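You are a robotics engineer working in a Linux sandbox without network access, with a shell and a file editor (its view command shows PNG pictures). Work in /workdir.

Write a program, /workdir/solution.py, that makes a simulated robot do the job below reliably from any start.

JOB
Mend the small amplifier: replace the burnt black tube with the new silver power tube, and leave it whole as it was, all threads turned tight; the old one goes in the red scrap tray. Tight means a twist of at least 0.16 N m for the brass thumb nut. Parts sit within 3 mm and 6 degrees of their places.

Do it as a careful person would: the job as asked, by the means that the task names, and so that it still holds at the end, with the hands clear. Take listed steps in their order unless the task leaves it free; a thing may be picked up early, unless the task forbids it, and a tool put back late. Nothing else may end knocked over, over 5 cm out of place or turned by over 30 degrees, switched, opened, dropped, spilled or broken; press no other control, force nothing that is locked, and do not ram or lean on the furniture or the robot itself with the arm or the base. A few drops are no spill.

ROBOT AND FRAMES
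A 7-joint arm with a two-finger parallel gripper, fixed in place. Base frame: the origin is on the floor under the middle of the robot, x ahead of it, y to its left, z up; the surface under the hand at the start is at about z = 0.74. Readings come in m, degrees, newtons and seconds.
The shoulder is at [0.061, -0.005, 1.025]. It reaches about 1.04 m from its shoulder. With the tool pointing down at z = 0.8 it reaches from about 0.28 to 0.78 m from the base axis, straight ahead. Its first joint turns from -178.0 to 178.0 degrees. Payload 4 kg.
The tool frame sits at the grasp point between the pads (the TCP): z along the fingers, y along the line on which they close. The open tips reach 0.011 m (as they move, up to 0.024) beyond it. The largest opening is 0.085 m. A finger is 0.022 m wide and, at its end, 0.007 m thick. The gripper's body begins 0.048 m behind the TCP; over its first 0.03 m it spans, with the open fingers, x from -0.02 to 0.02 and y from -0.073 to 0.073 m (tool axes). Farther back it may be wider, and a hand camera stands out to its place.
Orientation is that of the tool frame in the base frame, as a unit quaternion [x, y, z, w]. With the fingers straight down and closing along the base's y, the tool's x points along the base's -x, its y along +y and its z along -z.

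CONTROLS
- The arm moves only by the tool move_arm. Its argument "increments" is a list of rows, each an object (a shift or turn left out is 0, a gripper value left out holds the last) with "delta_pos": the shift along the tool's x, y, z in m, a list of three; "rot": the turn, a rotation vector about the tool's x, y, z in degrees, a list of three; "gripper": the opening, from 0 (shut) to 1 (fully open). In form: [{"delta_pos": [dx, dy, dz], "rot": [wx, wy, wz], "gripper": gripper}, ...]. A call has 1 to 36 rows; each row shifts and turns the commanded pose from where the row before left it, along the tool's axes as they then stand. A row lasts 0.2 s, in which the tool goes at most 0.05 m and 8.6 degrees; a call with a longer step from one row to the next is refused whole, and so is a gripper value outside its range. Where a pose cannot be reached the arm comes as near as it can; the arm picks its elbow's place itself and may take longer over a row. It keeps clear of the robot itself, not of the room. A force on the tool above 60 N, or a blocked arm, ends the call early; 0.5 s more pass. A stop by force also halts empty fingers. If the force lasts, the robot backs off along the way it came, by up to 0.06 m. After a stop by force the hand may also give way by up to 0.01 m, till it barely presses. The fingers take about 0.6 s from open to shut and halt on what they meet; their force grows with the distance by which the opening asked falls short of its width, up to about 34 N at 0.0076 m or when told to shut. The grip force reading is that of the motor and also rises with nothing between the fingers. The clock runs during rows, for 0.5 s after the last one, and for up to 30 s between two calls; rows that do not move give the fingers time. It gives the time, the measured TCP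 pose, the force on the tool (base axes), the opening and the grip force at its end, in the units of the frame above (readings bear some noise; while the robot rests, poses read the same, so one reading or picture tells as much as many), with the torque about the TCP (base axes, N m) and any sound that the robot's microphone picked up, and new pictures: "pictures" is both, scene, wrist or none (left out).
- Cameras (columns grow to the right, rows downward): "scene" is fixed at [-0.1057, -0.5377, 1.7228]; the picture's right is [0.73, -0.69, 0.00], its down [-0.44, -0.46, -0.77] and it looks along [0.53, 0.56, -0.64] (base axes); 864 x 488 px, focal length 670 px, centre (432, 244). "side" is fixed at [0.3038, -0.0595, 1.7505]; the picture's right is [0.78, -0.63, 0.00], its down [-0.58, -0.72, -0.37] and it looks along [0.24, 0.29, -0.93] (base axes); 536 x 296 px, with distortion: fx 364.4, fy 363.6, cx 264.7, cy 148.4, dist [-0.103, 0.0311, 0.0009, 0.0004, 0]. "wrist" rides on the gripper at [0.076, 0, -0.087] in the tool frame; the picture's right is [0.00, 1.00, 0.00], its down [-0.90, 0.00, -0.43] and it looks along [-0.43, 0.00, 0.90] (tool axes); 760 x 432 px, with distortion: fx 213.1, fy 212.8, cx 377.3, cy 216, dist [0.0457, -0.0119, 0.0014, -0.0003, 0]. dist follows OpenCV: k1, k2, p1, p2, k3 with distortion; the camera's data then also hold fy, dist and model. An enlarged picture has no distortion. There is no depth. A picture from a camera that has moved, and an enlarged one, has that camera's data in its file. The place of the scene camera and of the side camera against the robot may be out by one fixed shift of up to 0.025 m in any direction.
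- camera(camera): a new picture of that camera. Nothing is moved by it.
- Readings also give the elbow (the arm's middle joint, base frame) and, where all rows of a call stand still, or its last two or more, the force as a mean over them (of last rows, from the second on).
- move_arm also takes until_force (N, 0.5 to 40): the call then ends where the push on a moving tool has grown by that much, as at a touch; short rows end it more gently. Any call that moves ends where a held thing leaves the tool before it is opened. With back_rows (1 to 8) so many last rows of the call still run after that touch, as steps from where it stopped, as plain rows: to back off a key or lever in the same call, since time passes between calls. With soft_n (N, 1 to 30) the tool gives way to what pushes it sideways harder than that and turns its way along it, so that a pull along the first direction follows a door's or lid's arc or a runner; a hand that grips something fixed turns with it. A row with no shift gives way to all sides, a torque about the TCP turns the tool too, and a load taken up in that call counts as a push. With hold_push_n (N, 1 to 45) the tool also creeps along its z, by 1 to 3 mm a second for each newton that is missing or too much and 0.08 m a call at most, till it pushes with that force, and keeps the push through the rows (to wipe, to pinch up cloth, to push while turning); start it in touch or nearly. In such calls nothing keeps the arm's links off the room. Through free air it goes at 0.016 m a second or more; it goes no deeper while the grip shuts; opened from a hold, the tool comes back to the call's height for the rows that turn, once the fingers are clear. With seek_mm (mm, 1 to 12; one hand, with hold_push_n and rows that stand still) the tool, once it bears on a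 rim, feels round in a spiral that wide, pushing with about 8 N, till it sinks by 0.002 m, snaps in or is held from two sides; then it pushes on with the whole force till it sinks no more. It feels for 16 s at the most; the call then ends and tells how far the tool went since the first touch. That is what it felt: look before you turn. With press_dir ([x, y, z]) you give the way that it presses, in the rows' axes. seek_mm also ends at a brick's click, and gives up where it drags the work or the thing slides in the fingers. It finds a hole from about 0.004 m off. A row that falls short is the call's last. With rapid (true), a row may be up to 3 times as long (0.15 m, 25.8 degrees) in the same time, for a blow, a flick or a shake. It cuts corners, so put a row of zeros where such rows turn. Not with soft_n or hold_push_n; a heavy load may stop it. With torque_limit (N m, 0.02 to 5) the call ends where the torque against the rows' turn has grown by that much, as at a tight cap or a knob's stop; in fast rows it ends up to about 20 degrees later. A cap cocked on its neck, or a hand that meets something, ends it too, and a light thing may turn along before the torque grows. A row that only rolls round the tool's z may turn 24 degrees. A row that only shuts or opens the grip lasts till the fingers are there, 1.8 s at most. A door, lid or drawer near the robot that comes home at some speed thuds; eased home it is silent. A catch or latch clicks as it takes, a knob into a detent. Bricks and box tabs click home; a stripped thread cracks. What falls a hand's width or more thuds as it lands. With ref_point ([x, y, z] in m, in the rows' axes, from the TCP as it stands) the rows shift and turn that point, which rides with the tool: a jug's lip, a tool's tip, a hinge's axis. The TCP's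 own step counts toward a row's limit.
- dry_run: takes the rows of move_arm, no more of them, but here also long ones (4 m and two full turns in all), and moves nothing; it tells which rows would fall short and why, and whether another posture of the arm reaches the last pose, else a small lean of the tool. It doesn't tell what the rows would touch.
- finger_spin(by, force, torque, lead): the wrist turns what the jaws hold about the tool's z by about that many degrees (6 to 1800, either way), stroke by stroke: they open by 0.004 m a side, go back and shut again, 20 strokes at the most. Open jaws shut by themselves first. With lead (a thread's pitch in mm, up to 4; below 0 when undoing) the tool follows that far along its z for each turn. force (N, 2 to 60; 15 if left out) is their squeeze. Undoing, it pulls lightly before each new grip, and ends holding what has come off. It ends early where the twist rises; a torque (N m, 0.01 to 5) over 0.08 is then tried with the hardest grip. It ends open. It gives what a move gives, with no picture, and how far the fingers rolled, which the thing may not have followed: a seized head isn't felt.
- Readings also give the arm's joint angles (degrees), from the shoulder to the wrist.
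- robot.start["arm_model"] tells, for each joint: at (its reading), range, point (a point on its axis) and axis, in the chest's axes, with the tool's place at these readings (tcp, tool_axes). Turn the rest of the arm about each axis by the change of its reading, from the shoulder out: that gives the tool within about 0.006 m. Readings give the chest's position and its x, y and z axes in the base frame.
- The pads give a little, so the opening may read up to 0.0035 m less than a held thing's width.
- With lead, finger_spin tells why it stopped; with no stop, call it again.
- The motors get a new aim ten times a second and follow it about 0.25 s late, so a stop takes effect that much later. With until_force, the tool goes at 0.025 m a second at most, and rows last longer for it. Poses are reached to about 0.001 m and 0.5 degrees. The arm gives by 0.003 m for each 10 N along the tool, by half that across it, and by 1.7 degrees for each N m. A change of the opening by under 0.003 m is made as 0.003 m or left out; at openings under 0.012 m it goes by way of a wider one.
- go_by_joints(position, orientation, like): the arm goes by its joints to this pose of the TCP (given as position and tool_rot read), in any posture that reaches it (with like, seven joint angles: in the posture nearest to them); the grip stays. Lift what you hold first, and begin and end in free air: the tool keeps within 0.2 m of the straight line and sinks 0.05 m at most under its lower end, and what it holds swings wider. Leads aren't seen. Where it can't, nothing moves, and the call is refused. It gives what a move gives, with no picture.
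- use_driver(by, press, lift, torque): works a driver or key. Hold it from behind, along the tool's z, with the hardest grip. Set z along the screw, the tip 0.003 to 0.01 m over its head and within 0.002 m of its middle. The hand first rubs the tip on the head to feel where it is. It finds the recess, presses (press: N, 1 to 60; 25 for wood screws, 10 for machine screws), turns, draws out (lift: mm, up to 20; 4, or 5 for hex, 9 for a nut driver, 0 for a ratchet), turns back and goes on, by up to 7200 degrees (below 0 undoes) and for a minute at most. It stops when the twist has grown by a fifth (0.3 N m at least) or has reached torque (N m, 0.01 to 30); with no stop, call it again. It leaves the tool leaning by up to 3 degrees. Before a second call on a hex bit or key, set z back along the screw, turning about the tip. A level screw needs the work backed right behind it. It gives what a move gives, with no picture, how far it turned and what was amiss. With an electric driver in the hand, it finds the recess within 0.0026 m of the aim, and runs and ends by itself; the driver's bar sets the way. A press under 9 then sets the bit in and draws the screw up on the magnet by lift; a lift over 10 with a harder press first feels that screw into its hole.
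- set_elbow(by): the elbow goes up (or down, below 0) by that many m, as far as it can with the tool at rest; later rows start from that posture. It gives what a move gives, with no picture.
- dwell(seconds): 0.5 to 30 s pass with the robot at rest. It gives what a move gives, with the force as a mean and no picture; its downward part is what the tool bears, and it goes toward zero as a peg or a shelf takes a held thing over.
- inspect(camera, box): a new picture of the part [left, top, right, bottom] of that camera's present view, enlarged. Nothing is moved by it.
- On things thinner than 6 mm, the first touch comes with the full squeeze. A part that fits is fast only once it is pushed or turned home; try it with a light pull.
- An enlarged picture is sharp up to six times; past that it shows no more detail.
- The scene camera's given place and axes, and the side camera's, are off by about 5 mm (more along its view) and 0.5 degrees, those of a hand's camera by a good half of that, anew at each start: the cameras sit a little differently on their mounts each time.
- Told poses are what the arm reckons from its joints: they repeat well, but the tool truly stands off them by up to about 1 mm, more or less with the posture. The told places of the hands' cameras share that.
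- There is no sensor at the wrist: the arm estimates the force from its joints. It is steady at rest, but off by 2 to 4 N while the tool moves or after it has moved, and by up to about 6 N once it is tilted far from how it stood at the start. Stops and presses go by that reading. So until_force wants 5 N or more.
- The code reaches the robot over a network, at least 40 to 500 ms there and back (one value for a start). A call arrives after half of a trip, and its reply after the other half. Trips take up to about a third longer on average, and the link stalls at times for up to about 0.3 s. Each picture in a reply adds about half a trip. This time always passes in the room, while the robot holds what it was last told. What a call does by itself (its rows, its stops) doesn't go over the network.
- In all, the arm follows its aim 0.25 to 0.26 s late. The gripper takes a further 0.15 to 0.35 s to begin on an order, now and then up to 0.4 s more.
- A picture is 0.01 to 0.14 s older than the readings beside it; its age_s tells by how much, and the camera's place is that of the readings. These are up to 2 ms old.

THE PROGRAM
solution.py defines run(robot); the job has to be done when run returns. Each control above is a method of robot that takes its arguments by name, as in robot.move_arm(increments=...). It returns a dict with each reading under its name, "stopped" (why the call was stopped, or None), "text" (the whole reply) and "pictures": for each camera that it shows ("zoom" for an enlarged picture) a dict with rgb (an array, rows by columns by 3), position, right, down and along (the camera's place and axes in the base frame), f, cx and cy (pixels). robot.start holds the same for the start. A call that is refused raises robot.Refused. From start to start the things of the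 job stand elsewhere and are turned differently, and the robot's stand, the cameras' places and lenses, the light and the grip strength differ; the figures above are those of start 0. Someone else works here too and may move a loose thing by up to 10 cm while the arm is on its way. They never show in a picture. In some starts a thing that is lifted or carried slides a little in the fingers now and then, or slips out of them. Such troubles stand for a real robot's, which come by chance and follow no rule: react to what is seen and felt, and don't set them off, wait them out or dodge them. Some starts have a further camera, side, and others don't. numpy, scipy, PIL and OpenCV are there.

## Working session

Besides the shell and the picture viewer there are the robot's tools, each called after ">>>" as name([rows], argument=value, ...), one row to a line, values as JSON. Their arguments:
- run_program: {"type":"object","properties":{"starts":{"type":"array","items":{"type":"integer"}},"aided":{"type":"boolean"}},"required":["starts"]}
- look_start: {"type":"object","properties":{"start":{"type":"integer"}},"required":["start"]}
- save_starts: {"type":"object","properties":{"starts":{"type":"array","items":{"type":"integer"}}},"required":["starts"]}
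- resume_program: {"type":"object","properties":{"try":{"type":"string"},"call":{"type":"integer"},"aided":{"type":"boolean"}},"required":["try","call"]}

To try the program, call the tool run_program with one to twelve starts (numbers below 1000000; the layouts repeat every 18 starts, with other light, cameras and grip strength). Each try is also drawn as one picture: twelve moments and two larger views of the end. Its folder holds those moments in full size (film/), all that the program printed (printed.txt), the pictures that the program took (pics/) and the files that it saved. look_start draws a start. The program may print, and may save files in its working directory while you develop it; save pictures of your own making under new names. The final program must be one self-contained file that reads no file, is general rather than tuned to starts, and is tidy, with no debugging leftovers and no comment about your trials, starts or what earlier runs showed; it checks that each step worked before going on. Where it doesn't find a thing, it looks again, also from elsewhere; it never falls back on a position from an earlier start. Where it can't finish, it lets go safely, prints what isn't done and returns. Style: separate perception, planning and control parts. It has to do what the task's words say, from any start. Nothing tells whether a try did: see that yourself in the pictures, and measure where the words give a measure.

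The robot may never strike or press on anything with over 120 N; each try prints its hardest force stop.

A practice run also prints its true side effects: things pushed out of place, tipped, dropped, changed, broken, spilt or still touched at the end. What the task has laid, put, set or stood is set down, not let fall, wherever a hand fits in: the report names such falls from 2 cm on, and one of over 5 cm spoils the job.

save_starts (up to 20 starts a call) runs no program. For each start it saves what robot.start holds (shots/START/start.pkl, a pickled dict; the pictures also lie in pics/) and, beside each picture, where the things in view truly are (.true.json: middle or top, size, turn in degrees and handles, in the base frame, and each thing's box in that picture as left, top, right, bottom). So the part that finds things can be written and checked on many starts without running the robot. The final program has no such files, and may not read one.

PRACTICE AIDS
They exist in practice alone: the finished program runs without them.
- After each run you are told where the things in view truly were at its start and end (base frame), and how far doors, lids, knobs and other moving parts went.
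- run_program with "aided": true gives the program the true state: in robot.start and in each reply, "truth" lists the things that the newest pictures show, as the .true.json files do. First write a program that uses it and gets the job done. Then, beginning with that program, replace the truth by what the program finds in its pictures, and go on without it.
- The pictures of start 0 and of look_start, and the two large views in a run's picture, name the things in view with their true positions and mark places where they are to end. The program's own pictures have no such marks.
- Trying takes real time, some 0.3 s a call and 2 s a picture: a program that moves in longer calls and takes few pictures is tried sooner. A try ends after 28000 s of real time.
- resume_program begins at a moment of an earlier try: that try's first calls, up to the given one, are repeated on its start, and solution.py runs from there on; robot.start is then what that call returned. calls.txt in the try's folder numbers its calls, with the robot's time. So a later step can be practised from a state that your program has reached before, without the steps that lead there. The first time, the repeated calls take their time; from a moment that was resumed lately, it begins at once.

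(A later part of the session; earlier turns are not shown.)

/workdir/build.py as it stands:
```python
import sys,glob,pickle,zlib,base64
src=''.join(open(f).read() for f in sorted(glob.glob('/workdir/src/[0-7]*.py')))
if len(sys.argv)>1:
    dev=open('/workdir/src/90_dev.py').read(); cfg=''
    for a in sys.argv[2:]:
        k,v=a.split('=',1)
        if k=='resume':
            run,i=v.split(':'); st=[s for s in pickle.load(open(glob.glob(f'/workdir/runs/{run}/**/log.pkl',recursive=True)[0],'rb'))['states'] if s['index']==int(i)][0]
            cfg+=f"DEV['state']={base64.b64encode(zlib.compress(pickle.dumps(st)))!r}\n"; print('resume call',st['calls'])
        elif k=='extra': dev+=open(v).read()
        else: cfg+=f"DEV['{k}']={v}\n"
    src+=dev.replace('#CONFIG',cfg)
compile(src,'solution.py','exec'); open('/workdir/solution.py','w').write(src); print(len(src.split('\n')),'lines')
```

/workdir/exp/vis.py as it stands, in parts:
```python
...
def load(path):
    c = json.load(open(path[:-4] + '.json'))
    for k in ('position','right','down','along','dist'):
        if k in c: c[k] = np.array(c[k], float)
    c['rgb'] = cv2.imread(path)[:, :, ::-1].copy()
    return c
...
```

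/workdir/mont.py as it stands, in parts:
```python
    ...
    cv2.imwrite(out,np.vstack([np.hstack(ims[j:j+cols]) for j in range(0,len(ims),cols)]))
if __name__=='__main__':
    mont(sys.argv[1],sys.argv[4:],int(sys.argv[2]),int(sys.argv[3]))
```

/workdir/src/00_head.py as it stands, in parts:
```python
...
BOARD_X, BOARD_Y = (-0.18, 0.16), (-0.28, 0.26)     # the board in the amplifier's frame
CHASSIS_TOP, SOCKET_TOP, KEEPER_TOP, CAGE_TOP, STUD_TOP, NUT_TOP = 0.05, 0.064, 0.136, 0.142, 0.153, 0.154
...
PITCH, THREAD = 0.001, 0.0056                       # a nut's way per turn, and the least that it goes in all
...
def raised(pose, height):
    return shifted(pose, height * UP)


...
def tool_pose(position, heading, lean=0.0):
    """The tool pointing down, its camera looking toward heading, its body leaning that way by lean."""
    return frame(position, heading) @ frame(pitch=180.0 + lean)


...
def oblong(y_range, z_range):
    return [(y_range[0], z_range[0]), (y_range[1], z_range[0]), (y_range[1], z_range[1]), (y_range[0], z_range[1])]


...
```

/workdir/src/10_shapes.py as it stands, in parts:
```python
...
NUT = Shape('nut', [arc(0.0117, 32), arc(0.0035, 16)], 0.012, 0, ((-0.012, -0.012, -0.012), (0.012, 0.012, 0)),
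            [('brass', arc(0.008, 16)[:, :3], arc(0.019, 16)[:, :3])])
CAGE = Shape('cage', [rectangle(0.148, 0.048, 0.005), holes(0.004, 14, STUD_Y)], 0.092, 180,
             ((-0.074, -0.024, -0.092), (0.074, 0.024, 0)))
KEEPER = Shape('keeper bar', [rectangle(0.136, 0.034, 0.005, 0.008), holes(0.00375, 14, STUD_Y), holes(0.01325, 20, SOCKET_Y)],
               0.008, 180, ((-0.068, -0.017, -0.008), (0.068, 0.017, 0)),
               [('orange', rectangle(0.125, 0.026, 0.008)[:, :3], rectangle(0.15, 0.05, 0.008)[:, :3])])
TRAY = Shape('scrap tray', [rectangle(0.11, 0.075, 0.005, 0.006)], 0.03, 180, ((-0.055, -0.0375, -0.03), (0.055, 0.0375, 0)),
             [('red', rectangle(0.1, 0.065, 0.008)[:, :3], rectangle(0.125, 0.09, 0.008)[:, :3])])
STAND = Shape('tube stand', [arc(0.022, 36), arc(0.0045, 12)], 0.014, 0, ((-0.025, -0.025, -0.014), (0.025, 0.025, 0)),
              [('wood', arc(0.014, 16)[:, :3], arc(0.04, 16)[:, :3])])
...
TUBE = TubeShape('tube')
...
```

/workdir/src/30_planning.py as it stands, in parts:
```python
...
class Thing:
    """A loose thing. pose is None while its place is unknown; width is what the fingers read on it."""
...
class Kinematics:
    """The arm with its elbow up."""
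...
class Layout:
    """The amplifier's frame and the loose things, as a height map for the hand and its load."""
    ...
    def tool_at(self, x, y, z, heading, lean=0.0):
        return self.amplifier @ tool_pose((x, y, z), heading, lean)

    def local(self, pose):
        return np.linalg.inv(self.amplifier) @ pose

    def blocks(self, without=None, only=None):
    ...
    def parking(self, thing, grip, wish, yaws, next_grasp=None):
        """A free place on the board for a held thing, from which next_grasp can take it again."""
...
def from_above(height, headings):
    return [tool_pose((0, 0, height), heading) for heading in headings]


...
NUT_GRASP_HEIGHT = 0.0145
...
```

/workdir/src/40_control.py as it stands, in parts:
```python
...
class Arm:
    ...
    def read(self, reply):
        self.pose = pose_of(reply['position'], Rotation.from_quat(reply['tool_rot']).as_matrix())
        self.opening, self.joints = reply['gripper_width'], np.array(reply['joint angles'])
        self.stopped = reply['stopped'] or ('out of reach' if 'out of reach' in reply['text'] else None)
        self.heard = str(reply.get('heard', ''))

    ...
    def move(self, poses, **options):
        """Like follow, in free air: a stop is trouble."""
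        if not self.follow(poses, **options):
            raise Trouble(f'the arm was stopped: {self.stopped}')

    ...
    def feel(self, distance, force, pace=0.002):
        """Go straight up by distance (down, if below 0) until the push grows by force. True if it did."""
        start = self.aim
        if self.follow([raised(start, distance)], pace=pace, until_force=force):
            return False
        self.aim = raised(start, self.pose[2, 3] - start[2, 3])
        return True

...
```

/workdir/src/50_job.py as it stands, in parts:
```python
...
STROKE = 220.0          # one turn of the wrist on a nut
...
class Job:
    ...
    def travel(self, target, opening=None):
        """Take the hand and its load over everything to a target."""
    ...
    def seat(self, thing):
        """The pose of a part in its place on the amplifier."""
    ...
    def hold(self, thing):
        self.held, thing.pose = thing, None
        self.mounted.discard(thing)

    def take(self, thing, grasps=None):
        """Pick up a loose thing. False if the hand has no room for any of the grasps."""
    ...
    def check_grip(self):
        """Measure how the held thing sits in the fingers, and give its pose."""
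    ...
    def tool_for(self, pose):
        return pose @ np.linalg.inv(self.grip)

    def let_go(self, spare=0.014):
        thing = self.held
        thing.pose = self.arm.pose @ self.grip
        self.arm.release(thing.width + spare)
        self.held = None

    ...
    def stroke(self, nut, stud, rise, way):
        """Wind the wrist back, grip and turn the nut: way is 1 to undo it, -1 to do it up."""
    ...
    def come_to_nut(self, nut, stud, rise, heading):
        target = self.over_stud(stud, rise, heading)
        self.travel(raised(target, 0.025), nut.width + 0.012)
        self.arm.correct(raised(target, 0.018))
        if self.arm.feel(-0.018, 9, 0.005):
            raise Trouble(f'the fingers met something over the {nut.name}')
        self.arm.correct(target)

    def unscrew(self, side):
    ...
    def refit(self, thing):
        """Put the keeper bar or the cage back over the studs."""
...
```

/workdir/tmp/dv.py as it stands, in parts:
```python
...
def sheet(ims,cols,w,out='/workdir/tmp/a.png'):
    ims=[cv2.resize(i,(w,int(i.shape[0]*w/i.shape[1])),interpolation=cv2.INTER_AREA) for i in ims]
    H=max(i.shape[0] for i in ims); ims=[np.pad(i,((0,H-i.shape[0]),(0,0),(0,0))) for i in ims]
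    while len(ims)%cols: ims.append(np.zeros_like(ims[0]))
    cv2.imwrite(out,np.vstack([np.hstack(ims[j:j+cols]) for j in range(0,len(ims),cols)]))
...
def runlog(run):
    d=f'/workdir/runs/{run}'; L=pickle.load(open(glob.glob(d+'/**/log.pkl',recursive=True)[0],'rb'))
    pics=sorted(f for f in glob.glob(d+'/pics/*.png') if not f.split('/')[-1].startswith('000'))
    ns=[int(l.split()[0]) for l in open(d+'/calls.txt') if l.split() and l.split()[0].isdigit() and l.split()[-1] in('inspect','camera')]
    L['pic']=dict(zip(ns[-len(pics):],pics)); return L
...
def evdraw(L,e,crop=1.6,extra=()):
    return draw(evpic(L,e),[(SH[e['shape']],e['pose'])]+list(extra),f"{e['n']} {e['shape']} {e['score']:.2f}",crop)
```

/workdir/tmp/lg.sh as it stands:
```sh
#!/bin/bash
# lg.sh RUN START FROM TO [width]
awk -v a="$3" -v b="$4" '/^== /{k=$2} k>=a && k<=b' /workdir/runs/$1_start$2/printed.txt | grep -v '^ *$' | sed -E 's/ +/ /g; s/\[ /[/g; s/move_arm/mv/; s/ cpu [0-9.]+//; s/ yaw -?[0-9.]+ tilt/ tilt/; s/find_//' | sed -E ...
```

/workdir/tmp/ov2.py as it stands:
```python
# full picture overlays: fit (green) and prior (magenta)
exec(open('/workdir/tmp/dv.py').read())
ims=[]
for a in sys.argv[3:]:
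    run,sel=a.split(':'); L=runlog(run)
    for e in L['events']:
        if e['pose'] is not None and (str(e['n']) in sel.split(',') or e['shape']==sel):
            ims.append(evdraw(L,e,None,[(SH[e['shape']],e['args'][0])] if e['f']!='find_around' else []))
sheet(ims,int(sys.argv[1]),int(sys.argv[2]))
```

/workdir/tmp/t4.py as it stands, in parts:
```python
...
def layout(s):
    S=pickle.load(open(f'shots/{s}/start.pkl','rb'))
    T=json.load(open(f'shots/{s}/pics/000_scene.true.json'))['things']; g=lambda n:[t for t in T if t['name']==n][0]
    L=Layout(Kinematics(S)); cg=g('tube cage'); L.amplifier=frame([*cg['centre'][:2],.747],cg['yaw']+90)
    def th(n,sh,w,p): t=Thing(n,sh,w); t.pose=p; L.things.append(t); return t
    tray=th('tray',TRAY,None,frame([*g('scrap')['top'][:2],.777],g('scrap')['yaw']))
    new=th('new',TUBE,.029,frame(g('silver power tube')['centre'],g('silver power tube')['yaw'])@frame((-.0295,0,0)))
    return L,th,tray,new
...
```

```bash
cd /workdir && cat > tmp/t9.py <<'EOF'
exec(open('/workdir/tmp/dv.py').read())
import os
for d in sorted(glob.glob('/workdir/runs/01[01]_start*')):
    run=d.split('/')[-1]; s=int(run.split('start')[1]); L=runlog(run)
    first={}
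    for f in glob.glob(f'/workdir/shots/{s%18}/pics/*.true.json'):
        for t in json.load(open(f))['things']:
            if 'centre' in t and ('silver' in t['name'] or 'tray' in t['name']): first[t['name']]=np.array(t['centre'])
    out=[]
    for name,c0 in first.items():
        tr=[]
        for e in L['events']:
            if e['step']>8: break
            cs=[np.array(t['centre']) for t in e['truth'] if t['name']==name and t['centre'][2]<0.79]
            if cs:
                dd=np.rint((cs[0]-c0)*1000).astype(int)[:2]
                if not tr or np.linalg.norm(dd-tr[-1][1])>5: tr.append((e['n'],dd))
        out.append(name[:6]+' '+' '.join(f'{n}:{v}' for n,v in tr))
    print(run,' | '.join(out))
EOF
python3 tmp/t9.py; python3 tmp/ov2.py 2 700 011_start7:cage 2>&1 | tail -1; python3 - <<'EOF'
import cv2
im=cv2.imread('/workdir/tmp/a.png'); print(im.shape); cv2.imwrite('/workdir/tmp/a.png',im[:800])
EOF
```

```text
010_start0 silver 2:[0 0] 38:[-1 -6] | red sc 2:[0 0]
010_start1 silver 2:[0 0]
010_start6 silver 2:[0 0] 38:[ 6 -1]
010_start9 silver 2:[0 0] 38:[-1 -6]
011_start1 silver 2:[0 0] 65:[-4  4]
011_start2 silver 2:[0 0]
011_start26 silver 2:[0 0] 65:[-2  5]
011_start28 silver 2:[0 0] 65:[-34 -35]
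011_start29 silver 2:[0 0]
011_start3 silver 2:[0 0]
011_start30 silver 2:[0 0]
011_start31 silver 2:[0 0] 65:[-5 -4]
011_start32 silver 2:[0 0]
011_start4 silver 2:[0 0] 65:[-5  3]
011_start5 silver 2:[0 0]
011_start7 silver 2:[0 0] 65:[-4 -5]
(1995, 1400, 3)
```

View /workdir/tmp/a.png

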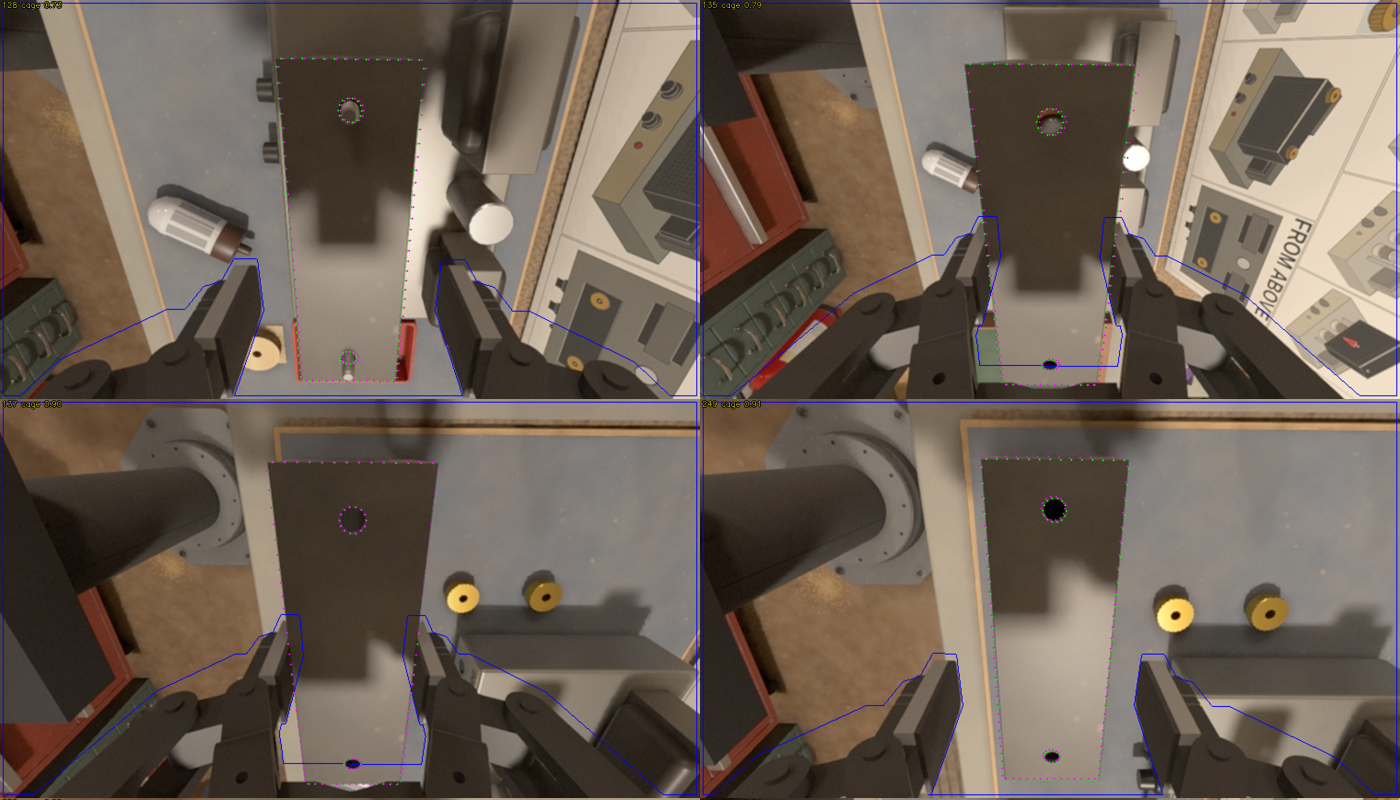

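```bash
cd /workdir && cat > tmp/x2.py <<'EOF'

def _unscrew(self, side):
    nut = self.nuts[side]
    stud, rise = self.seat(nut)[:3, 3], 0.0
    self.come_to_nut(nut, stud, rise, -STROKE / 2)
    while rise < STUD_TOP - CAGE_TOP:
        before = rise
        rise += self.stroke(nut, stud, 0.0, 1)
        if rise > THREAD:
            gripping = self.arm.aim
            if not self.arm.feel(0.008, 7, 0.001):
                self.grip = np.linalg.inv(tool_pose((0, 0, NUT_GRASP_HEIGHT - before), 0))
                self.hold(nut)
                return
            self.arm.move([gripping])
def _remove_nut(self, side):
    nut = self.nuts[side]
    if nut in self.mounted: self.unscrew(side)
    self.take(nut); self.check_grip()
    pose = self.layout.parking(nut, self.grip, (-0.02 + 0.03 * side, 0.15), (-90, 90, -180))
    self.travel(raised(self.tool_for(pose), 0.02)); self.check_grip()
    self.travel(raised(self.tool_for(pose), 0.1)); self.check_grip()
    self.travel(raised(self.tool_for(pose), 0.02)); self.check_grip()
    self.arm.feel(-0.03, 5.5); self.let_go(); nut.pose = pose
def _keeper(self):
    for k in range(5):
        self.take(self.keeper, from_above(0.002, (0, 180)))
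        self.travel(self.layout.tool_at(-0.12, 0.0, 0.06, -90)); self.check_grip()
        self.refit(self.keeper)
Job.unscrew, Job.remove_nut, Job.remove_keeper = _unscrew, _remove_nut, _keeper
EOF
python3 build.py dev stop_after=6 extra=tmp/x2.py
```

```text
1585 lines
```

>>> run_program(starts=[1,4,29,30,26], aided=true)

```text
start 1: the program ran to its end; ended at 558 s after 295 calls; force stops 0; side effects: none; picture: runs/013_start1/film.png
truly, at the start (base frame, m): tube cage middle [0.571, 0.395, 0.843], turned -45.0 degrees; silver power tube middle [0.692, 0.183, 0.763], turned -141.0 degrees; brass thumb nut middle [0.53, 0.436, 0.895], turned -45.0 degrees; brass thumb nut middle [0.612, 0.354, 0.895], turned -45.0 degrees; scrap top [0.762, 0.288, 0.751], turned -45.0 degrees; fret wax bottle middle [0.288, 0.536, 0.766], turned -45.0 degrees
truly, at the end (base frame, m): tube keeper bar middle [0.571, 0.395, 0.879], turned -45.0 degrees; tube cage middle [0.36, 0.425, 0.793], turned -45.0 degrees; silver power tube middle [0.552, 0.413, 0.84], turned -45.0 degrees; silver power tube middle [0.688, 0.187, 0.763], turned 134.0 degrees; brass thumb nut middle [0.458, 0.495, 0.753], turned -29.0 degrees; brass thumb nut middle [0.416, 0.452, 0.753], turned -29.0 degrees; burnt black tube middle [0.589, 0.376, 0.84], turned -45.0 degrees; scrap top [0.762, 0.289, 0.751], turned -45.0 degrees; amplifier chassis middle [0.587, 0.41, 0.823], turned -45.0 degrees; blue job board middle [0.571, 0.38, 0.75], turned -45.0 degrees; red scrap tray middle [0.762, 0.289, 0.762], turned -45.0 degrees; amplifier leaflet middle [0.769, 0.578, 0.873], turned -45.0 degrees; fretboard oil bottle middle [0.342, 0.589, 0.78], turned -45.0 degrees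; string cleaner bottle middle [0.391, 0.639, 0.782], turned -45.0 degrees; guitar polish bottle middle [0.444, 0.692, 0.79], turned -45.0 degrees; fret wax bottle middle [0.288, 0.536, 0.766], turned -45.0 degrees
                                                                                                                                                                                                                                                                                                                                                                                                                                                                                                                                                                                                                                                                                                                                                                                                                                                                                                                                                                                                                                                                                                                                                                                                                                                                                                                                                                                                                                                                                                                                                                                                                                                                                                                                                                                                                                                                                                                                                                                                                                                                                                                                                                                                                                                                         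                                                                                                                                     
SUMMARY [] ['slide right nut@124', 'slide right nut@124', 'slide right nut@128', 'slide right nut@128', 'moved power tube@139', 'slide keeper bar@193'] t 557.9 calls 295 burnt None

start 4: the program ran to its end; ended at 570 s after 284 calls; force stops 0; side effects: none; picture: runs/013_start4/film.png
truly, at the start (base frame, m): tube cage middle [0.536, -0.43, 0.843], turned -135.0 degrees; silver power tube middle [0.441, -0.352, 0.763], turned -123.0 degrees; brass thumb nut middle [0.577, -0.389, 0.895], turned -135.0 degrees; brass thumb nut middle [0.495, -0.471, 0.895], turned -135.0 degrees; scrap top [0.349, -0.581, 0.751], turned 29.0 degrees
truly, at the end (base frame, m): tube keeper bar middle [0.535, -0.43, 0.879], turned -135.0 degrees; tube cage middle [0.567, -0.219, 0.793], turned -135.0 degrees; silver power tube middle [0.554, -0.411, 0.84], turned -135.0 degrees; silver power tube middle [0.436, -0.349, 0.763], turned 152.0 degrees; brass thumb nut middle [0.635, -0.316, 0.753], turned -120.0 degrees; brass thumb nut middle [0.594, -0.273, 0.753], turned -117.0 degrees; burnt black tube middle [0.517, -0.448, 0.84], turned -135.0 degrees; scrap top [0.349, -0.581, 0.751], turned 29.0 degrees; amplifier chassis middle [0.551, -0.445, 0.823], turned -135.0 degrees; blue job board middle [0.522, -0.43, 0.75], turned -135.0 degrees; amplifier leaflet middle [0.72, -0.628, 0.873], turned -135.0 degrees; red scrap tray middle [0.349, -0.581, 0.762], turned 29.0 degrees; fretboard oil bottle middle [0.73, -0.2, 0.78], turned -135.0 degrees; string cleaner bottle middle [0.78, -0.249, 0.782], turned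 -135.0 degrees; fret wax bottle middle [0.677, -0.147, 0.766], turned -135.0 degrees; guitar polish bottle middle [0.833, -0.302, 0.79], turned -135.0 degrees
                                                                                                                                                                                                                                                                                                                                                                                                                                                                                                                                                                                                                                                                                                                                                                                                                                                                                                                                                                                                                                                                                                                                                                                                                                                                                                                                                                                                                                                                                                                                                                                                                                                                                                                                                                                                                                                                                                                                                                                                                                                                                                                                                                                                                                                                                                                                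                                                                                                      
SUMMARY [] ['slide right nut@123', 'slide right nut@123', 'slide right nut@127', 'slide right nut@127', 'moved power tube@138'] t 569.6 calls 284 burnt None

start 29: the program ran to its end; ended at 639 s after 289 calls; force stops 0; side effects: none; picture: runs/013_start29/film.png
truly, at the start (base frame, m): tube cage middle [0.359, -0.465, 0.843], turned -135.0 degrees; silver power tube middle [0.108, -0.56, 0.763], turned -99.0 degrees; brass thumb nut middle [0.4, -0.424, 0.895], turned -135.0 degrees; brass thumb nut middle [0.318, -0.506, 0.895], turned -135.0 degrees; scrap top [0.241, -0.612, 0.751], turned -46.0 degrees; fret wax bottle middle [0.501, -0.182, 0.766], turned -135.0 degrees; fretboard oil bottle middle [0.554, -0.235, 0.78], turned -135.0 degrees; amplifier chassis middle [0.375, -0.481, 0.823], turned -135.0 degrees
truly, at the end (base frame, m): tube keeper bar middle [0.359, -0.466, 0.879], turned -135.0 degrees; tube cage middle [0.39, -0.254, 0.793], turned -135.0 degrees; silver power tube middle [0.378, -0.447, 0.84], turned -135.0 degrees; silver power tube middle [0.103, -0.56, 0.763], turned 176.0 degrees; brass thumb nut middle [0.459, -0.353, 0.753], turned -120.0 degrees; brass thumb nut middle [0.417, -0.31, 0.753], turned -99.0 degrees; burnt black tube middle [0.341, -0.484, 0.84], turned -135.0 degrees; scrap top [0.242, -0.612, 0.751], turned -46.0 degrees; amplifier chassis middle [0.376, -0.482, 0.823], turned -135.0 degrees; blue job board middle [0.345, -0.466, 0.75], turned -135.0 degrees; red scrap tray middle [0.242, -0.612, 0.762], turned -46.0 degrees; amplifier leaflet middle [0.527, -0.68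, 0.873], turned -135.0 degrees; fretboard oil bottle middle [0.554, -0.235, 0.78], turned -135.0 degrees; string cleaner bottle middle [0.603, -0.285, 0.782], turned -135.0 degrees; guitar polish bottle middle [0.656, -0.338, 0.79], turned -135.0 degrees; fret wax bottle middle [0.501, -0.182, 0.766], turned -135.0 degrees
                                                                                                                                                                                                                                                                                                                                                                                                                                                                                                                                                                                                                                                                                                                                                                                                                                                                                                                                                                                                                                                                                                                                                                                                                                                                                                                                                                                                                                                                                                                                                                                                                                                                                                                                                                                                                                                                                                                                                                                                                                                                                                                                                          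                                                                                                                                                                                                                                                                                                                                                                        
SUMMARY [] ['moved power tube@139'] t 639.3 calls 289 burnt None

start 30: the program ran to its end; ended at 535 s after 290 calls; force stops 0; side effects: none; picture: runs/013_start30/film.png
truly, at the start (base frame, m): tube cage middle [0.533, -0.025, 0.843], turned -90.0 degrees; silver power tube middle [0.388, -0.213, 0.762], turned 124.0 degrees; brass thumb nut middle [0.533, 0.033, 0.895], turned -90.0 degrees; brass thumb nut middle [0.533, -0.083, 0.895], turned -90.0 degrees; scrap top [0.502, -0.243, 0.752], turned -136.0 degrees; amplifier chassis middle [0.555, -0.025, 0.823], turned -90.0 degrees
truly, at the end (base frame, m): tube keeper bar middle [0.534, -0.025, 0.879], turned -89.0 degrees; tube cage middle [0.407, 0.146, 0.793], turned -90.0 degrees; silver power tube middle [0.534, 0.001, 0.84], turned -90.0 degrees; silver power tube middle [0.389, -0.213, 0.762], turned 124.0 degrees; brass thumb nut middle [0.544, 0.128, 0.753], turned -105.0 degrees; brass thumb nut middle [0.484, 0.125, 0.753], turned -64.0 degrees; burnt black tube middle [0.534, -0.051, 0.84], turned -90.0 degrees; scrap top [0.503, -0.243, 0.752], turned -136.0 degrees; amplifier chassis middle [0.557, -0.025, 0.823], turned -90.0 degrees; blue job board middle [0.524, -0.035, 0.75], turned -90.0 degrees; red scrap tray middle [0.503, -0.244, 0.763], turned -136.0 degrees; amplifier leaflet middle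 [0.803, -0.035, 0.873], turned -90.0 degrees; fretboard oil bottle middle [0.508, 0.275, 0.78], turned -90.0 degrees; string cleaner bottle middle [0.578, 0.275, 0.782], turned -90.0 degrees; guitar polish bottle middle [0.653, 0.275, 0.79], turned -90.0 degrees; fret wax bottle middle [0.433, 0.275, 0.766], turned -90.0 degrees
                                                                                                                                                                                                                                                                                                                                                                                                                                                                                                                                                                                                                                                                                                                                                                                                                                                                                                                                                                                                                                                                                                                                                                                                                                                                                                                                                                                                                                                                                                                                                                                                                                                                                                                                                                                                                                                                                                                                                                                                                                                                                                                                                    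                                                                                                                                                                                                                                                             
SUMMARY [] ['slide left nut@68', 'slide right nut@123', 'slide right nut@123', 'slide right nut@127', 'slide right nut@127', 'moved power tube@138'] t 534.9 calls 290 burnt None

start 26: the program ran to its end; ended at 517 s after 285 calls; force stops 0; side effects: none; picture: runs/013_start26/film.png
truly, at the start (base frame, m): tube cage middle [0.583, -0.125, 0.843], turned -90.0 degrees; silver power tube middle [0.458, -0.285, 0.763], turned 28.0 degrees; brass thumb nut middle [0.583, -0.067, 0.895], turned -90.0 degrees; brass thumb nut middle [0.583, -0.183, 0.895], turned -90.0 degrees; scrap top [0.643, -0.335, 0.751], turned -90.0 degrees; fret wax bottle middle [0.483, 0.175, 0.766], turned -90.0 degrees
truly, at the end (base frame, m): tube keeper bar middle [0.584, -0.126, 0.879], turned -90.0 degrees; tube cage middle [0.454, 0.045, 0.793], turned -90.0 degrees; silver power tube middle [0.584, -0.1, 0.84], turned -90.0 degrees; silver power tube middle [0.456, -0.28, 0.763], turned 113.0 degrees; brass thumb nut middle [0.574, 0.025, 0.753], turned -63.0 degrees; brass thumb nut middle [0.515, 0.026, 0.753], turned -49.0 degrees; burnt black tube middle [0.584, -0.152, 0.84], turned -90.0 degrees; scrap top [0.643, -0.336, 0.751], turned -90.0 degrees; amplifier chassis middle [0.606, -0.126, 0.823], turned -90.0 degrees; blue job board middle [0.574, -0.136, 0.75], turned -90.0 degrees; red scrap tray middle [0.643, -0.336, 0.762], turned -90.0 degrees; amplifier leaflet middle [0.853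, -0.135, 0.873], turned -90.0 degrees; fretboard oil bottle middle [0.558, 0.175, 0.78], turned -90.0 degrees; string cleaner bottle middle [0.628, 0.175, 0.782], turned -90.0 degrees; guitar polish bottle middle [0.703, 0.175, 0.79], turned -90.0 degrees; fret wax bottle middle [0.483, 0.175, 0.766], turned -90.0 degrees
                                                                                                                                                                                                                                                                                                                                                                                                                                                                                                                                                                                                                                                                                                                                                                                                                                                                                                                                                                                                                                                                                                                                                                                                                                                                                                                                                                                                                                                                                                                                                                                                                                                                                                                                                                                                                                                                                                                                                                                                                                                                                                                                                           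                                                                                                                                                                                                                                                                           
SUMMARY [] ['slide right nut@124', 'slide right nut@124', 'slide right nut@128', 'slide right nut@128', 'moved power tube@139'] t 516.9 calls 285 burnt None
```

```bash
cd /workdir && grep -h -B3 -A1 "SLIDE tube keeper" runs/013_start1/printed.txt | cut -c1-200; grep -B2 -A1 "SLIDE" runs/013_start30/printed.txt | head -5 | cut -c1-200; for s in 1 4 29 30 26; do grep -c "left the tool" runs/013_start$s/printed.txt;  grep "in_fingers" runs/013_start$s/printed.txt | grep -o "TRUE d=.*\]" | sed -E 's/TRUE d=\[//; s/\]//' | awk '{printf "%s ", $3}'; echo; done
```

```text
    <190> find_near stud s=0.43 [  0.1  58.1 153. ] yaw -0.0 el 0.0 moved [0.1 0.1 0.  0.  0.  0. ] cpu 0.2
    <191> find_near stud s=0.57 [  0.2 -58.1 153. ] yaw -0.0 el 0.0 moved [ 0.2 -0.1 -0.   0.   0.   0. ] cpu 0.1
  [192] move_arm 9  t=415 p=[  0.8  -0.3 177.9] h=-90.2 l=0.3 w=33.3 F=[ 3.7  1.5 -2.4] Tz=0.05 j=[ 29  55 -23  44  18  83  88]  
    !!SLIDE tube keeper bar [-0.6  0.3  4.5] now [-1.5 -0.5 12.1] tilt 0 yaw -45.0
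    <193> find_in_fingers keeper bar s=1.32 [  0.3   0.  170.3] yaw -90.1 el 0.3 moved [ 0.5  0.3 -5.5  0.  -0.3 -0.1] TRUE d=[0.  1.8 0.6] yaw -45.0 tilt 0 cpu 1.3
  [66] set_elbow 0 {'by': 0.3} t=162 p=[  0.2  58.2 177.1] h=-65.2 l=-0.1 w=23.2 F=[ 1.7 -1.9  1.2] Tz=-0.06 j=[  1  29  -3  90   1  60 108]  
  [67] move_arm 14  t=165 p=[  8.6 150.   41.6] h=-89.7 l=-2.2 w=22.9 F=[ 0.5 -0.6  1.1] Tz=-0.16 j=[17 43  2 93  0 43 74]  
    !!SLIDE brass thumb nut [-0.4 -1.3 -3.3] now [ 0.6 -1.3 11.6] tilt 2 yaw -105.0
    <68> find_in_fingers nut s=1.13 [  9.6 148.3  32.7] yaw -89.7 el 2.9 moved [ 1.8 -0.4  0.1 -0.1 -2.9 -0. ] TRUE d=[ 2.3 -2.1 -3.4] yaw -105.0 tilt 2 cpu 0.4
--
0
0.2 0.6 0.5 0.3 0.7 0. 0.6 0.3 -0.1 0.1 1.1 0. 0.7 0.2 0.7 0.6 0.1 1.5 0.6 0.7 0.9 1. 0.6 0.1 -0.3 0.4 1. 0.5 0.2 0.4 -0.2 0.6 0.6 0.5 -1.1 0.7 -0.1 0.7 -0. 0.5 
0
-2.1 -1.8 -1.5 -1.7 -2. -2.9 -3.2 -2.1 -1.5 -1.8 -2. -0.7 -0.3 -0.4 -1.3 -1. -1.6 -1.4 -1.7 -1.3 -1.4 -1.6 -1.5 -1.1 -1.7 -1.9 -1.6 -1.3 -1.3 -2.1 -1.3 -1.4 -2.3 -1.8 -2.2 -1.5 -2.2 -1.9 -1.2 -1.7 
0
-1.1 -1. -1. -1.3 -0.8 -0.4 -0.3 -0.9 -0.9 -0.9 -0.7 0.2 -0.4 -0. -0.4 -0.2 0.8 1.3 0.5 0.5 -0. 0.5 -0.4 -0.3 -0.7 -0. -0.2 -0.3 -0. -0.9 -0.4 -1.1 -0.4 -0.5 0.5 -0.8 -0.5 -0.3 -0.1 -0.6 
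0
-0.1 -3.4 -3.1 -3.4 0.1 0.1 0.5 -0. -0. -0.1 1.1 -0.4 0.8 0.8 0.9 0.5 0.8 0.2 0.3 0.4 -0.2 0.2 -0.1 0.2 0.5 -0. 0.6 0.2 0.5 0.4 0.4 0.3 0.1 0.4 -0.3 1.3 1.4 1.7 1.3 0.7 1.7 1.5 
0
-2.3 -2. -2.3 -1.8 -2.4 -2.7 -2.1 -2.2 -3.6 -3.2 -1.8 -2.3 -2.1 -2.3 -1.8 -1.9 -1.5 -1. -1.3 -1.5 -2.1 -1.4 -2.2 -2.4 -1.9 -2.1 -2.2 -1.7 -2.1 -2.2 -1.8 -2. -2.6 -2. -1.6 -2.1 -2.3 -1.6 -2. -2.1 
```

```bash
cd /workdir && cat > tmp/map.py <<'EOF'
# map.py run:step ... -> top maps
exec(open('/workdir/tmp/dv.py').read())
def job_from(run,index):
    L=runlog(run); st=[s for s in L['states'] if s['index']==index][0]
    lay=Layout(Kinematics(st['start'])); lay.amplifier=st['amp']
    shapes=[NUT,NUT,TUBE,TUBE,CAGE,KEEPER,TUBE,TRAY,STAND]; widths=[.0235,.0235,.029,.029,.048,.0335,.029,None,None]
    for (n,p),s,w in zip(st['things'],shapes,widths):
        t=Thing(n,s,w); t.pose=p; lay.things.append(t)
    return lay,st,L
def topmap(lay,label='',extra=()):
    im=np.full((420,620,3),255,np.uint8)
    def px(p): return np.rint(np.c_[310-p[:,1]*1000, 190-p[:,0]*1000]).astype(np.int32)
    cv2.polylines(im,[px(np.array(oblong(BOARD_X,BOARD_Y)))],True,(255,0,0))
    for m,a,h,top in lay.blocks():
        if top>0.11 and m[0]>0.2: continue
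        cv2.polylines(im,[px(m+(np.array(oblong((-1,1),(-1,1)))*h)@a.T)],True,(0,0,0))
    for t in lay.things:
        if t.pose is not None and t.shape is TUBE:
            cv2.circle(im,tuple(px(lay.local(t.pose)[None,:3,3])[0].tolist()),4,(0,0,255),-1)
    for pts,col in extra:
        for p in px(pts): cv2.circle(im,tuple(p.tolist()),1,col,-1)
    b=np.linalg.inv(lay.amplifier)[:2,3]; cv2.putText(im,label+f' robot {np.rint(b*1000)}',(5,15),0,0.5,(0,0,0))
    return im
if __name__=='__main__' and len(sys.argv)>1:
    ims=[]
    for a in sys.argv[1:]:
        run,i=a.split(':'); lay,st,L=job_from(run,int(i)); ims.append(topmap(lay,a))
    sheet(ims,3,520)
EOF
python3 tmp/map.py 011_start2:9 011_start3:9 011_start26:9 011_start28:9 011_start31:8 011_start30:9; bash tmp/lg.sh 011 31 8 8 | sed -E 's/ Tz=[-0-9.]+ j=\[[^]]*\]//' | head -24;  bash tmp/lg.sh 011 28 9 9 | sed -E 's/ Tz=[-0-9.]+ j=\[[^]]*\]//' | head -12; bash tmp/lg.sh 011 3 9 9 | sed -E 's/ Tz=[-0-9.]+ j=\[[^]]*\]//' | head -12
```

```text
== 8 put the black tube in the scrap tray (after call 157)
 [158] mv 19 t=399 p=[-41.1 -48.7 193.5] h=154.1 l=0.1 w=41.3 F=[-1.1 -0.7 0.8] 
 [159] mv 18 t=403 p=[-2.3 -38.8 185.3] h=80.1 l=-54.8 w=41.3 F=[1. 0.1 0. ] 
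 [160] mv 1 t=404 p=[-2.4 -38.5 178.2] h=80.2 l=-54.8 w=41.3 F=[0.8 -1.6 -0.2] 
 [161] mv 1 t=405 p=[-2.4 -38.6 175.5] h=80.2 l=-54.7 w=41.3 F=[0.9 -2.1 0. ] 
 [162] mv 14 {9} t=409 p=[-2.5 -38.3 109.6] h=80.2 l=-54.8 w=41.3 F=[1.3 -1.1 -1.1] 
 [163] mv 1 t=410 p=[-2.6 -38.9 109.4] h=79.9 l=-55.0 w=41.3 F=[0.7 -1.4 -0.1] 
 [164] mv 1 t=411 p=[-2.6 -38.9 109.5] h=80.0 l=-55.3 w=28.9 F=[0.4 -1. -0.1] 
 [165] mv 12 {35} t=414 p=[-2.1 -38.5 132.9] h=79.9 l=-55.2 w=28.5 F=[0.8 -0.6 -2.2] HEARD pop
 <166> in_fingers tube s=0.38 [-0.5 -25.3 87.6] yaw -45.4 el 89.6 moved [0. 0.6 0. 0. 0. -0.2] TRUE d=[-0.1 -0.1 6. ] tilt 0
 [167] mv 29 t=423 p=[-38.7 -260.1 114.9] h=178.2 l=27.2 w=28.5 F=[0.6 -0.2 -0.1] 
 <168> near scrap tray s=0.95 [-26.4 -261.1 30. ] yaw 178.1 el 0.0 moved [0.5 0.9 0. 0. 0. 0.1] TRUE d=[0.7 0.4 -0. ] tilt 0
 <169> in_fingers tube s=0.95 [2. -260.6 108.4] yaw 178.0 el 32.2 moved [4.2 -0.9 12.3 0. -24.4 -0. ] TRUE d=[-2.9 0.4 27.1] tilt 80
put the black tube in the scrap tray: the hand does not fit into the scrap tray
 [170] dwell 0 t=429 p=[-38.6 -260. 114. ] h=178.1 l=27.1 w=28.5 F=[0.4 0.1 -0.2] 
 <171> in_fingers tube s=0.86 [2.3 -260.9 107.3] yaw 177.6 el 32.3 moved [-0.2 0.4 0. -0. -0. -0.3] TRUE d=[-1.9 1. 26.1] tilt 80
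put the black tube in the scrap tray: the hand does not fit into the scrap tray
 [172] dwell 0 t=434 p=[-38.6 -260. 114.1] h=178.1 l=27.1 w=28.5 F=[0.4 0. -0.2] 
 <173> in_fingers tube s=0.86 [2.2 -260.8 107.5] yaw 177.6 el 32.3 moved [0. -0.1 0. -0. 0. 0. ] TRUE d=[-2.6 0.3 26.2] tilt 80
put the black tube in the scrap tray: the hand does not fit into the scrap tray
 [174] dwell 0 t=438 p=[-38.6 -260. 114.1] h=178.1 l=27.1 w=28.5 F=[0.5 0.1 -0.2] 
 <175> in_fingers tube s=0.86 [2.2 -260.9 107.5] yaw 177.5 el 32.3 moved [0. 0.1 -0. 0. 0. -0.1] TRUE d=[-1.9 1. 26.2] tilt 80
put the black tube in the scrap tray: the hand does not fit into the scrap tray
 [176] dwell 0 t=442 p=[-38.6 -260. 114. ] h=178.1 l=27.1 w=28.5 F=[0.4 0. -0.2] 
== 9 fit the silver tube (after call 176)
 [177] mv 18 t=427 p=[-105. -253.9 67.9] h=132.2 l=-0.3 w=44.8 F=[0. 1.4 -0.6] 
 <178> near tube s=0.08 [-123.4 -231.2 16. ] yaw -43.8 el 0.0 moved [3.5 1.9 0. 0. 0. 4.5] TRUE d=[39.2 41.1 2.9] tilt 99
 [179] mv 21 t=433 p=[-41. -9.4 310.3] h=179.9 l=0.5 w=84.8 F=[-2.6 0.8 -0.1] 
 <180> around tube s=1.13 [-165.1 -274.1 16. ] yaw -24.5 el 0.0 TRUE d=[3. 6.3 2.9] tilt 99
fit the silver tube: the hand has no room around the silver tube
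 [181] dwell 0 t=441 p=[-41.1 -9.6 310.4] h=179.8 l=0.5 w=84.8 F=[-2.7 0.8 0. ] 
fit the silver tube: the hand has no room around the silver tube
 [182] dwell 0 t=443 p=[-41.1 -9.6 310.4] h=179.8 l=0.5 w=84.8 F=[-2.8 0.8 0.1] 
fit the silver tube: the hand has no room around the silver tube
 [183] dwell 0 t=445 p=[-41.1 -9.6 310.4] h=179.8 l=0.5 w=84.8 F=[-2.7 0.7 -0.1] 
fit the silver tube: the hand has no room around the silver tube
== 9 fit the silver tube (after call 175)
 [176] mv 21 t=398 p=[121.2 -250.5 70.6] h=-177.4 l=15.0 w=44.8 F=[0.1 0. 1.4] 
 <177> near tube s=0.52 [89.6 -244.7 16. ] yaw 0.6 el 0.0 moved [8.9 6.7 0. 0. 0. -2.1] TRUE d=[59.4 -36.9 -3.8] tilt 92
 [178] mv 23 t=404 p=[-40.3 -9.9 310.5] h=-180.0 l=0.2 w=84.8 F=[-0.3 -0.3 -0.3] 
 <179> around tube s=0.62 [84.2 -231.2 16. ] yaw 87.9 el 0.0 TRUE d=[25.6 5.8 -3.8] tilt 92
fit the silver tube: the hand has no room around the silver tube
 [180] dwell 0 t=411 p=[-40.5 -9.9 309.4] h=-180.0 l=0.1 w=84.8 F=[-0.4 -0.1 0.1] 
fit the silver tube: the hand has no room around the silver tube
 [181] dwell 0 t=412 p=[-40.5 -9.9 309.4] h=-180.0 l=0.1 w=84.8 F=[-0.5 0. 0.1] 
fit the silver tube: the hand has no room around the silver tube
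 [182] dwell 0 t=414 p=[-40.5 -9.9 309.4] h=-180.0 l=0.1 w=84.8 F=[-0.5 -0.1 0. ] 
fit the silver tube: the hand has no room around the silver tube
```

View /workdir/tmp/a.png

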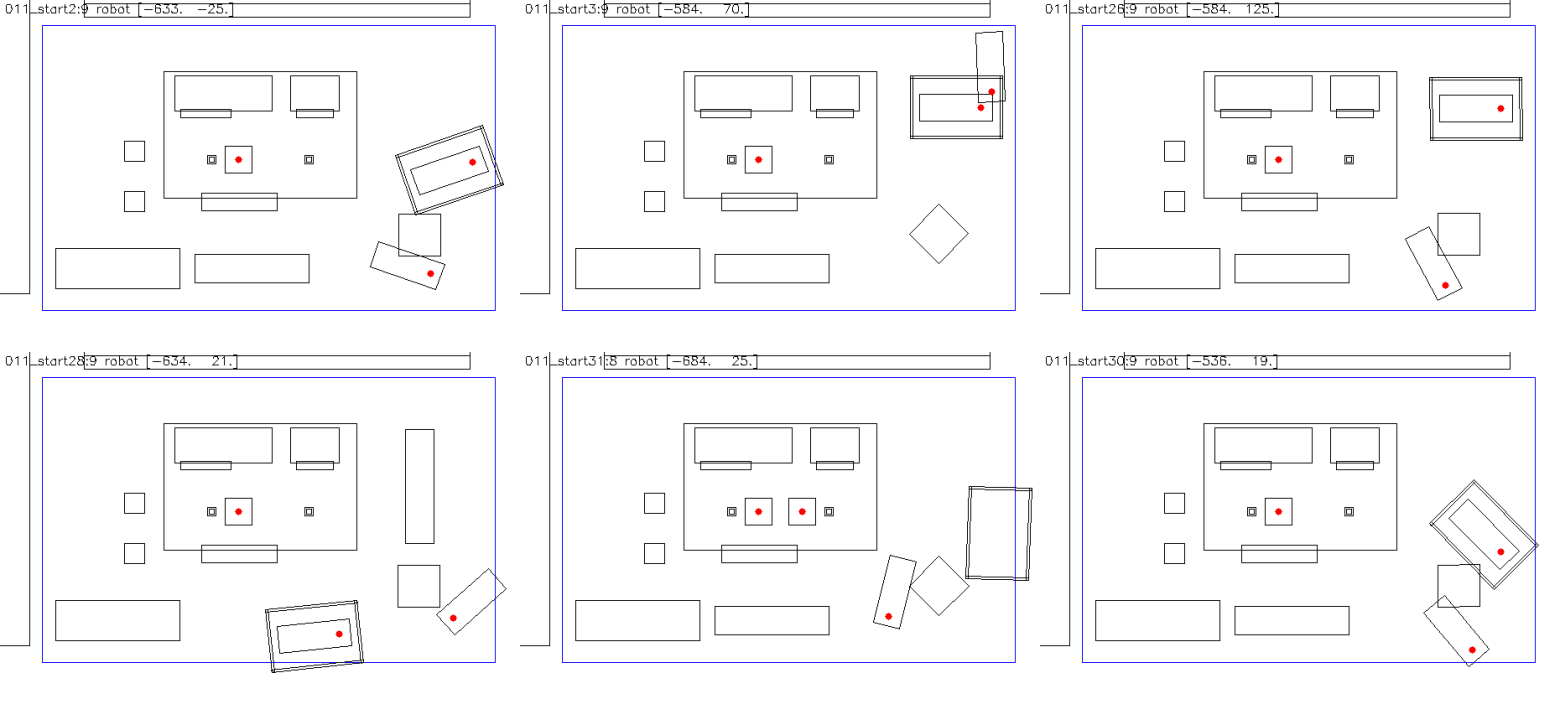

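```bash
cd /workdir && cat > tmp/t10.py <<'EOF'
exec(open('/workdir/tmp/dv.py').read())
ims=[]
for run in ('011_start2','011_start26','011_start3','011_start28'):
    L=runlog(run); ev=[e for e in L['events'] if e['f']=='find_around' and e['shape']=='tube']
    e=ev[-1] if run.endswith('28') else ev[0]
    print(run,[(x['n'],round(x['score'],2)) for x in ev]); ims.append(evdraw(L,e,None if run.endswith('t3') else 3.0))
L=runlog('011_start31')
for e in L['events']:
    if e['n'] in (166,169): ims.append(evdraw(L,e,2.0,[(TUBE,e['args'][0])]))
cv2.imwrite('/workdir/tmp/b.png',ims[2]); del ims[2]
sheet(ims,5,330)
a=cv2.imread('/workdir/tmp/a.png'); b=cv2.imread('/workdir/tmp/b.png'); b=cv2.resize(b,(1000,568)); cv2.imwrite('/workdir/tmp/a.png',np.vstack([a,np.pad(b,((0,0),(0,650),(0,0)))]))
EOF
python3 tmp/t10.py
```

```text
011_start2 [(19, 1.24)]
011_start26 [(19, 1.18)]
011_start3 [(19, 0.74), (179, 0.62)]
011_start28 [(19, 1.13), (180, 1.13)]
```

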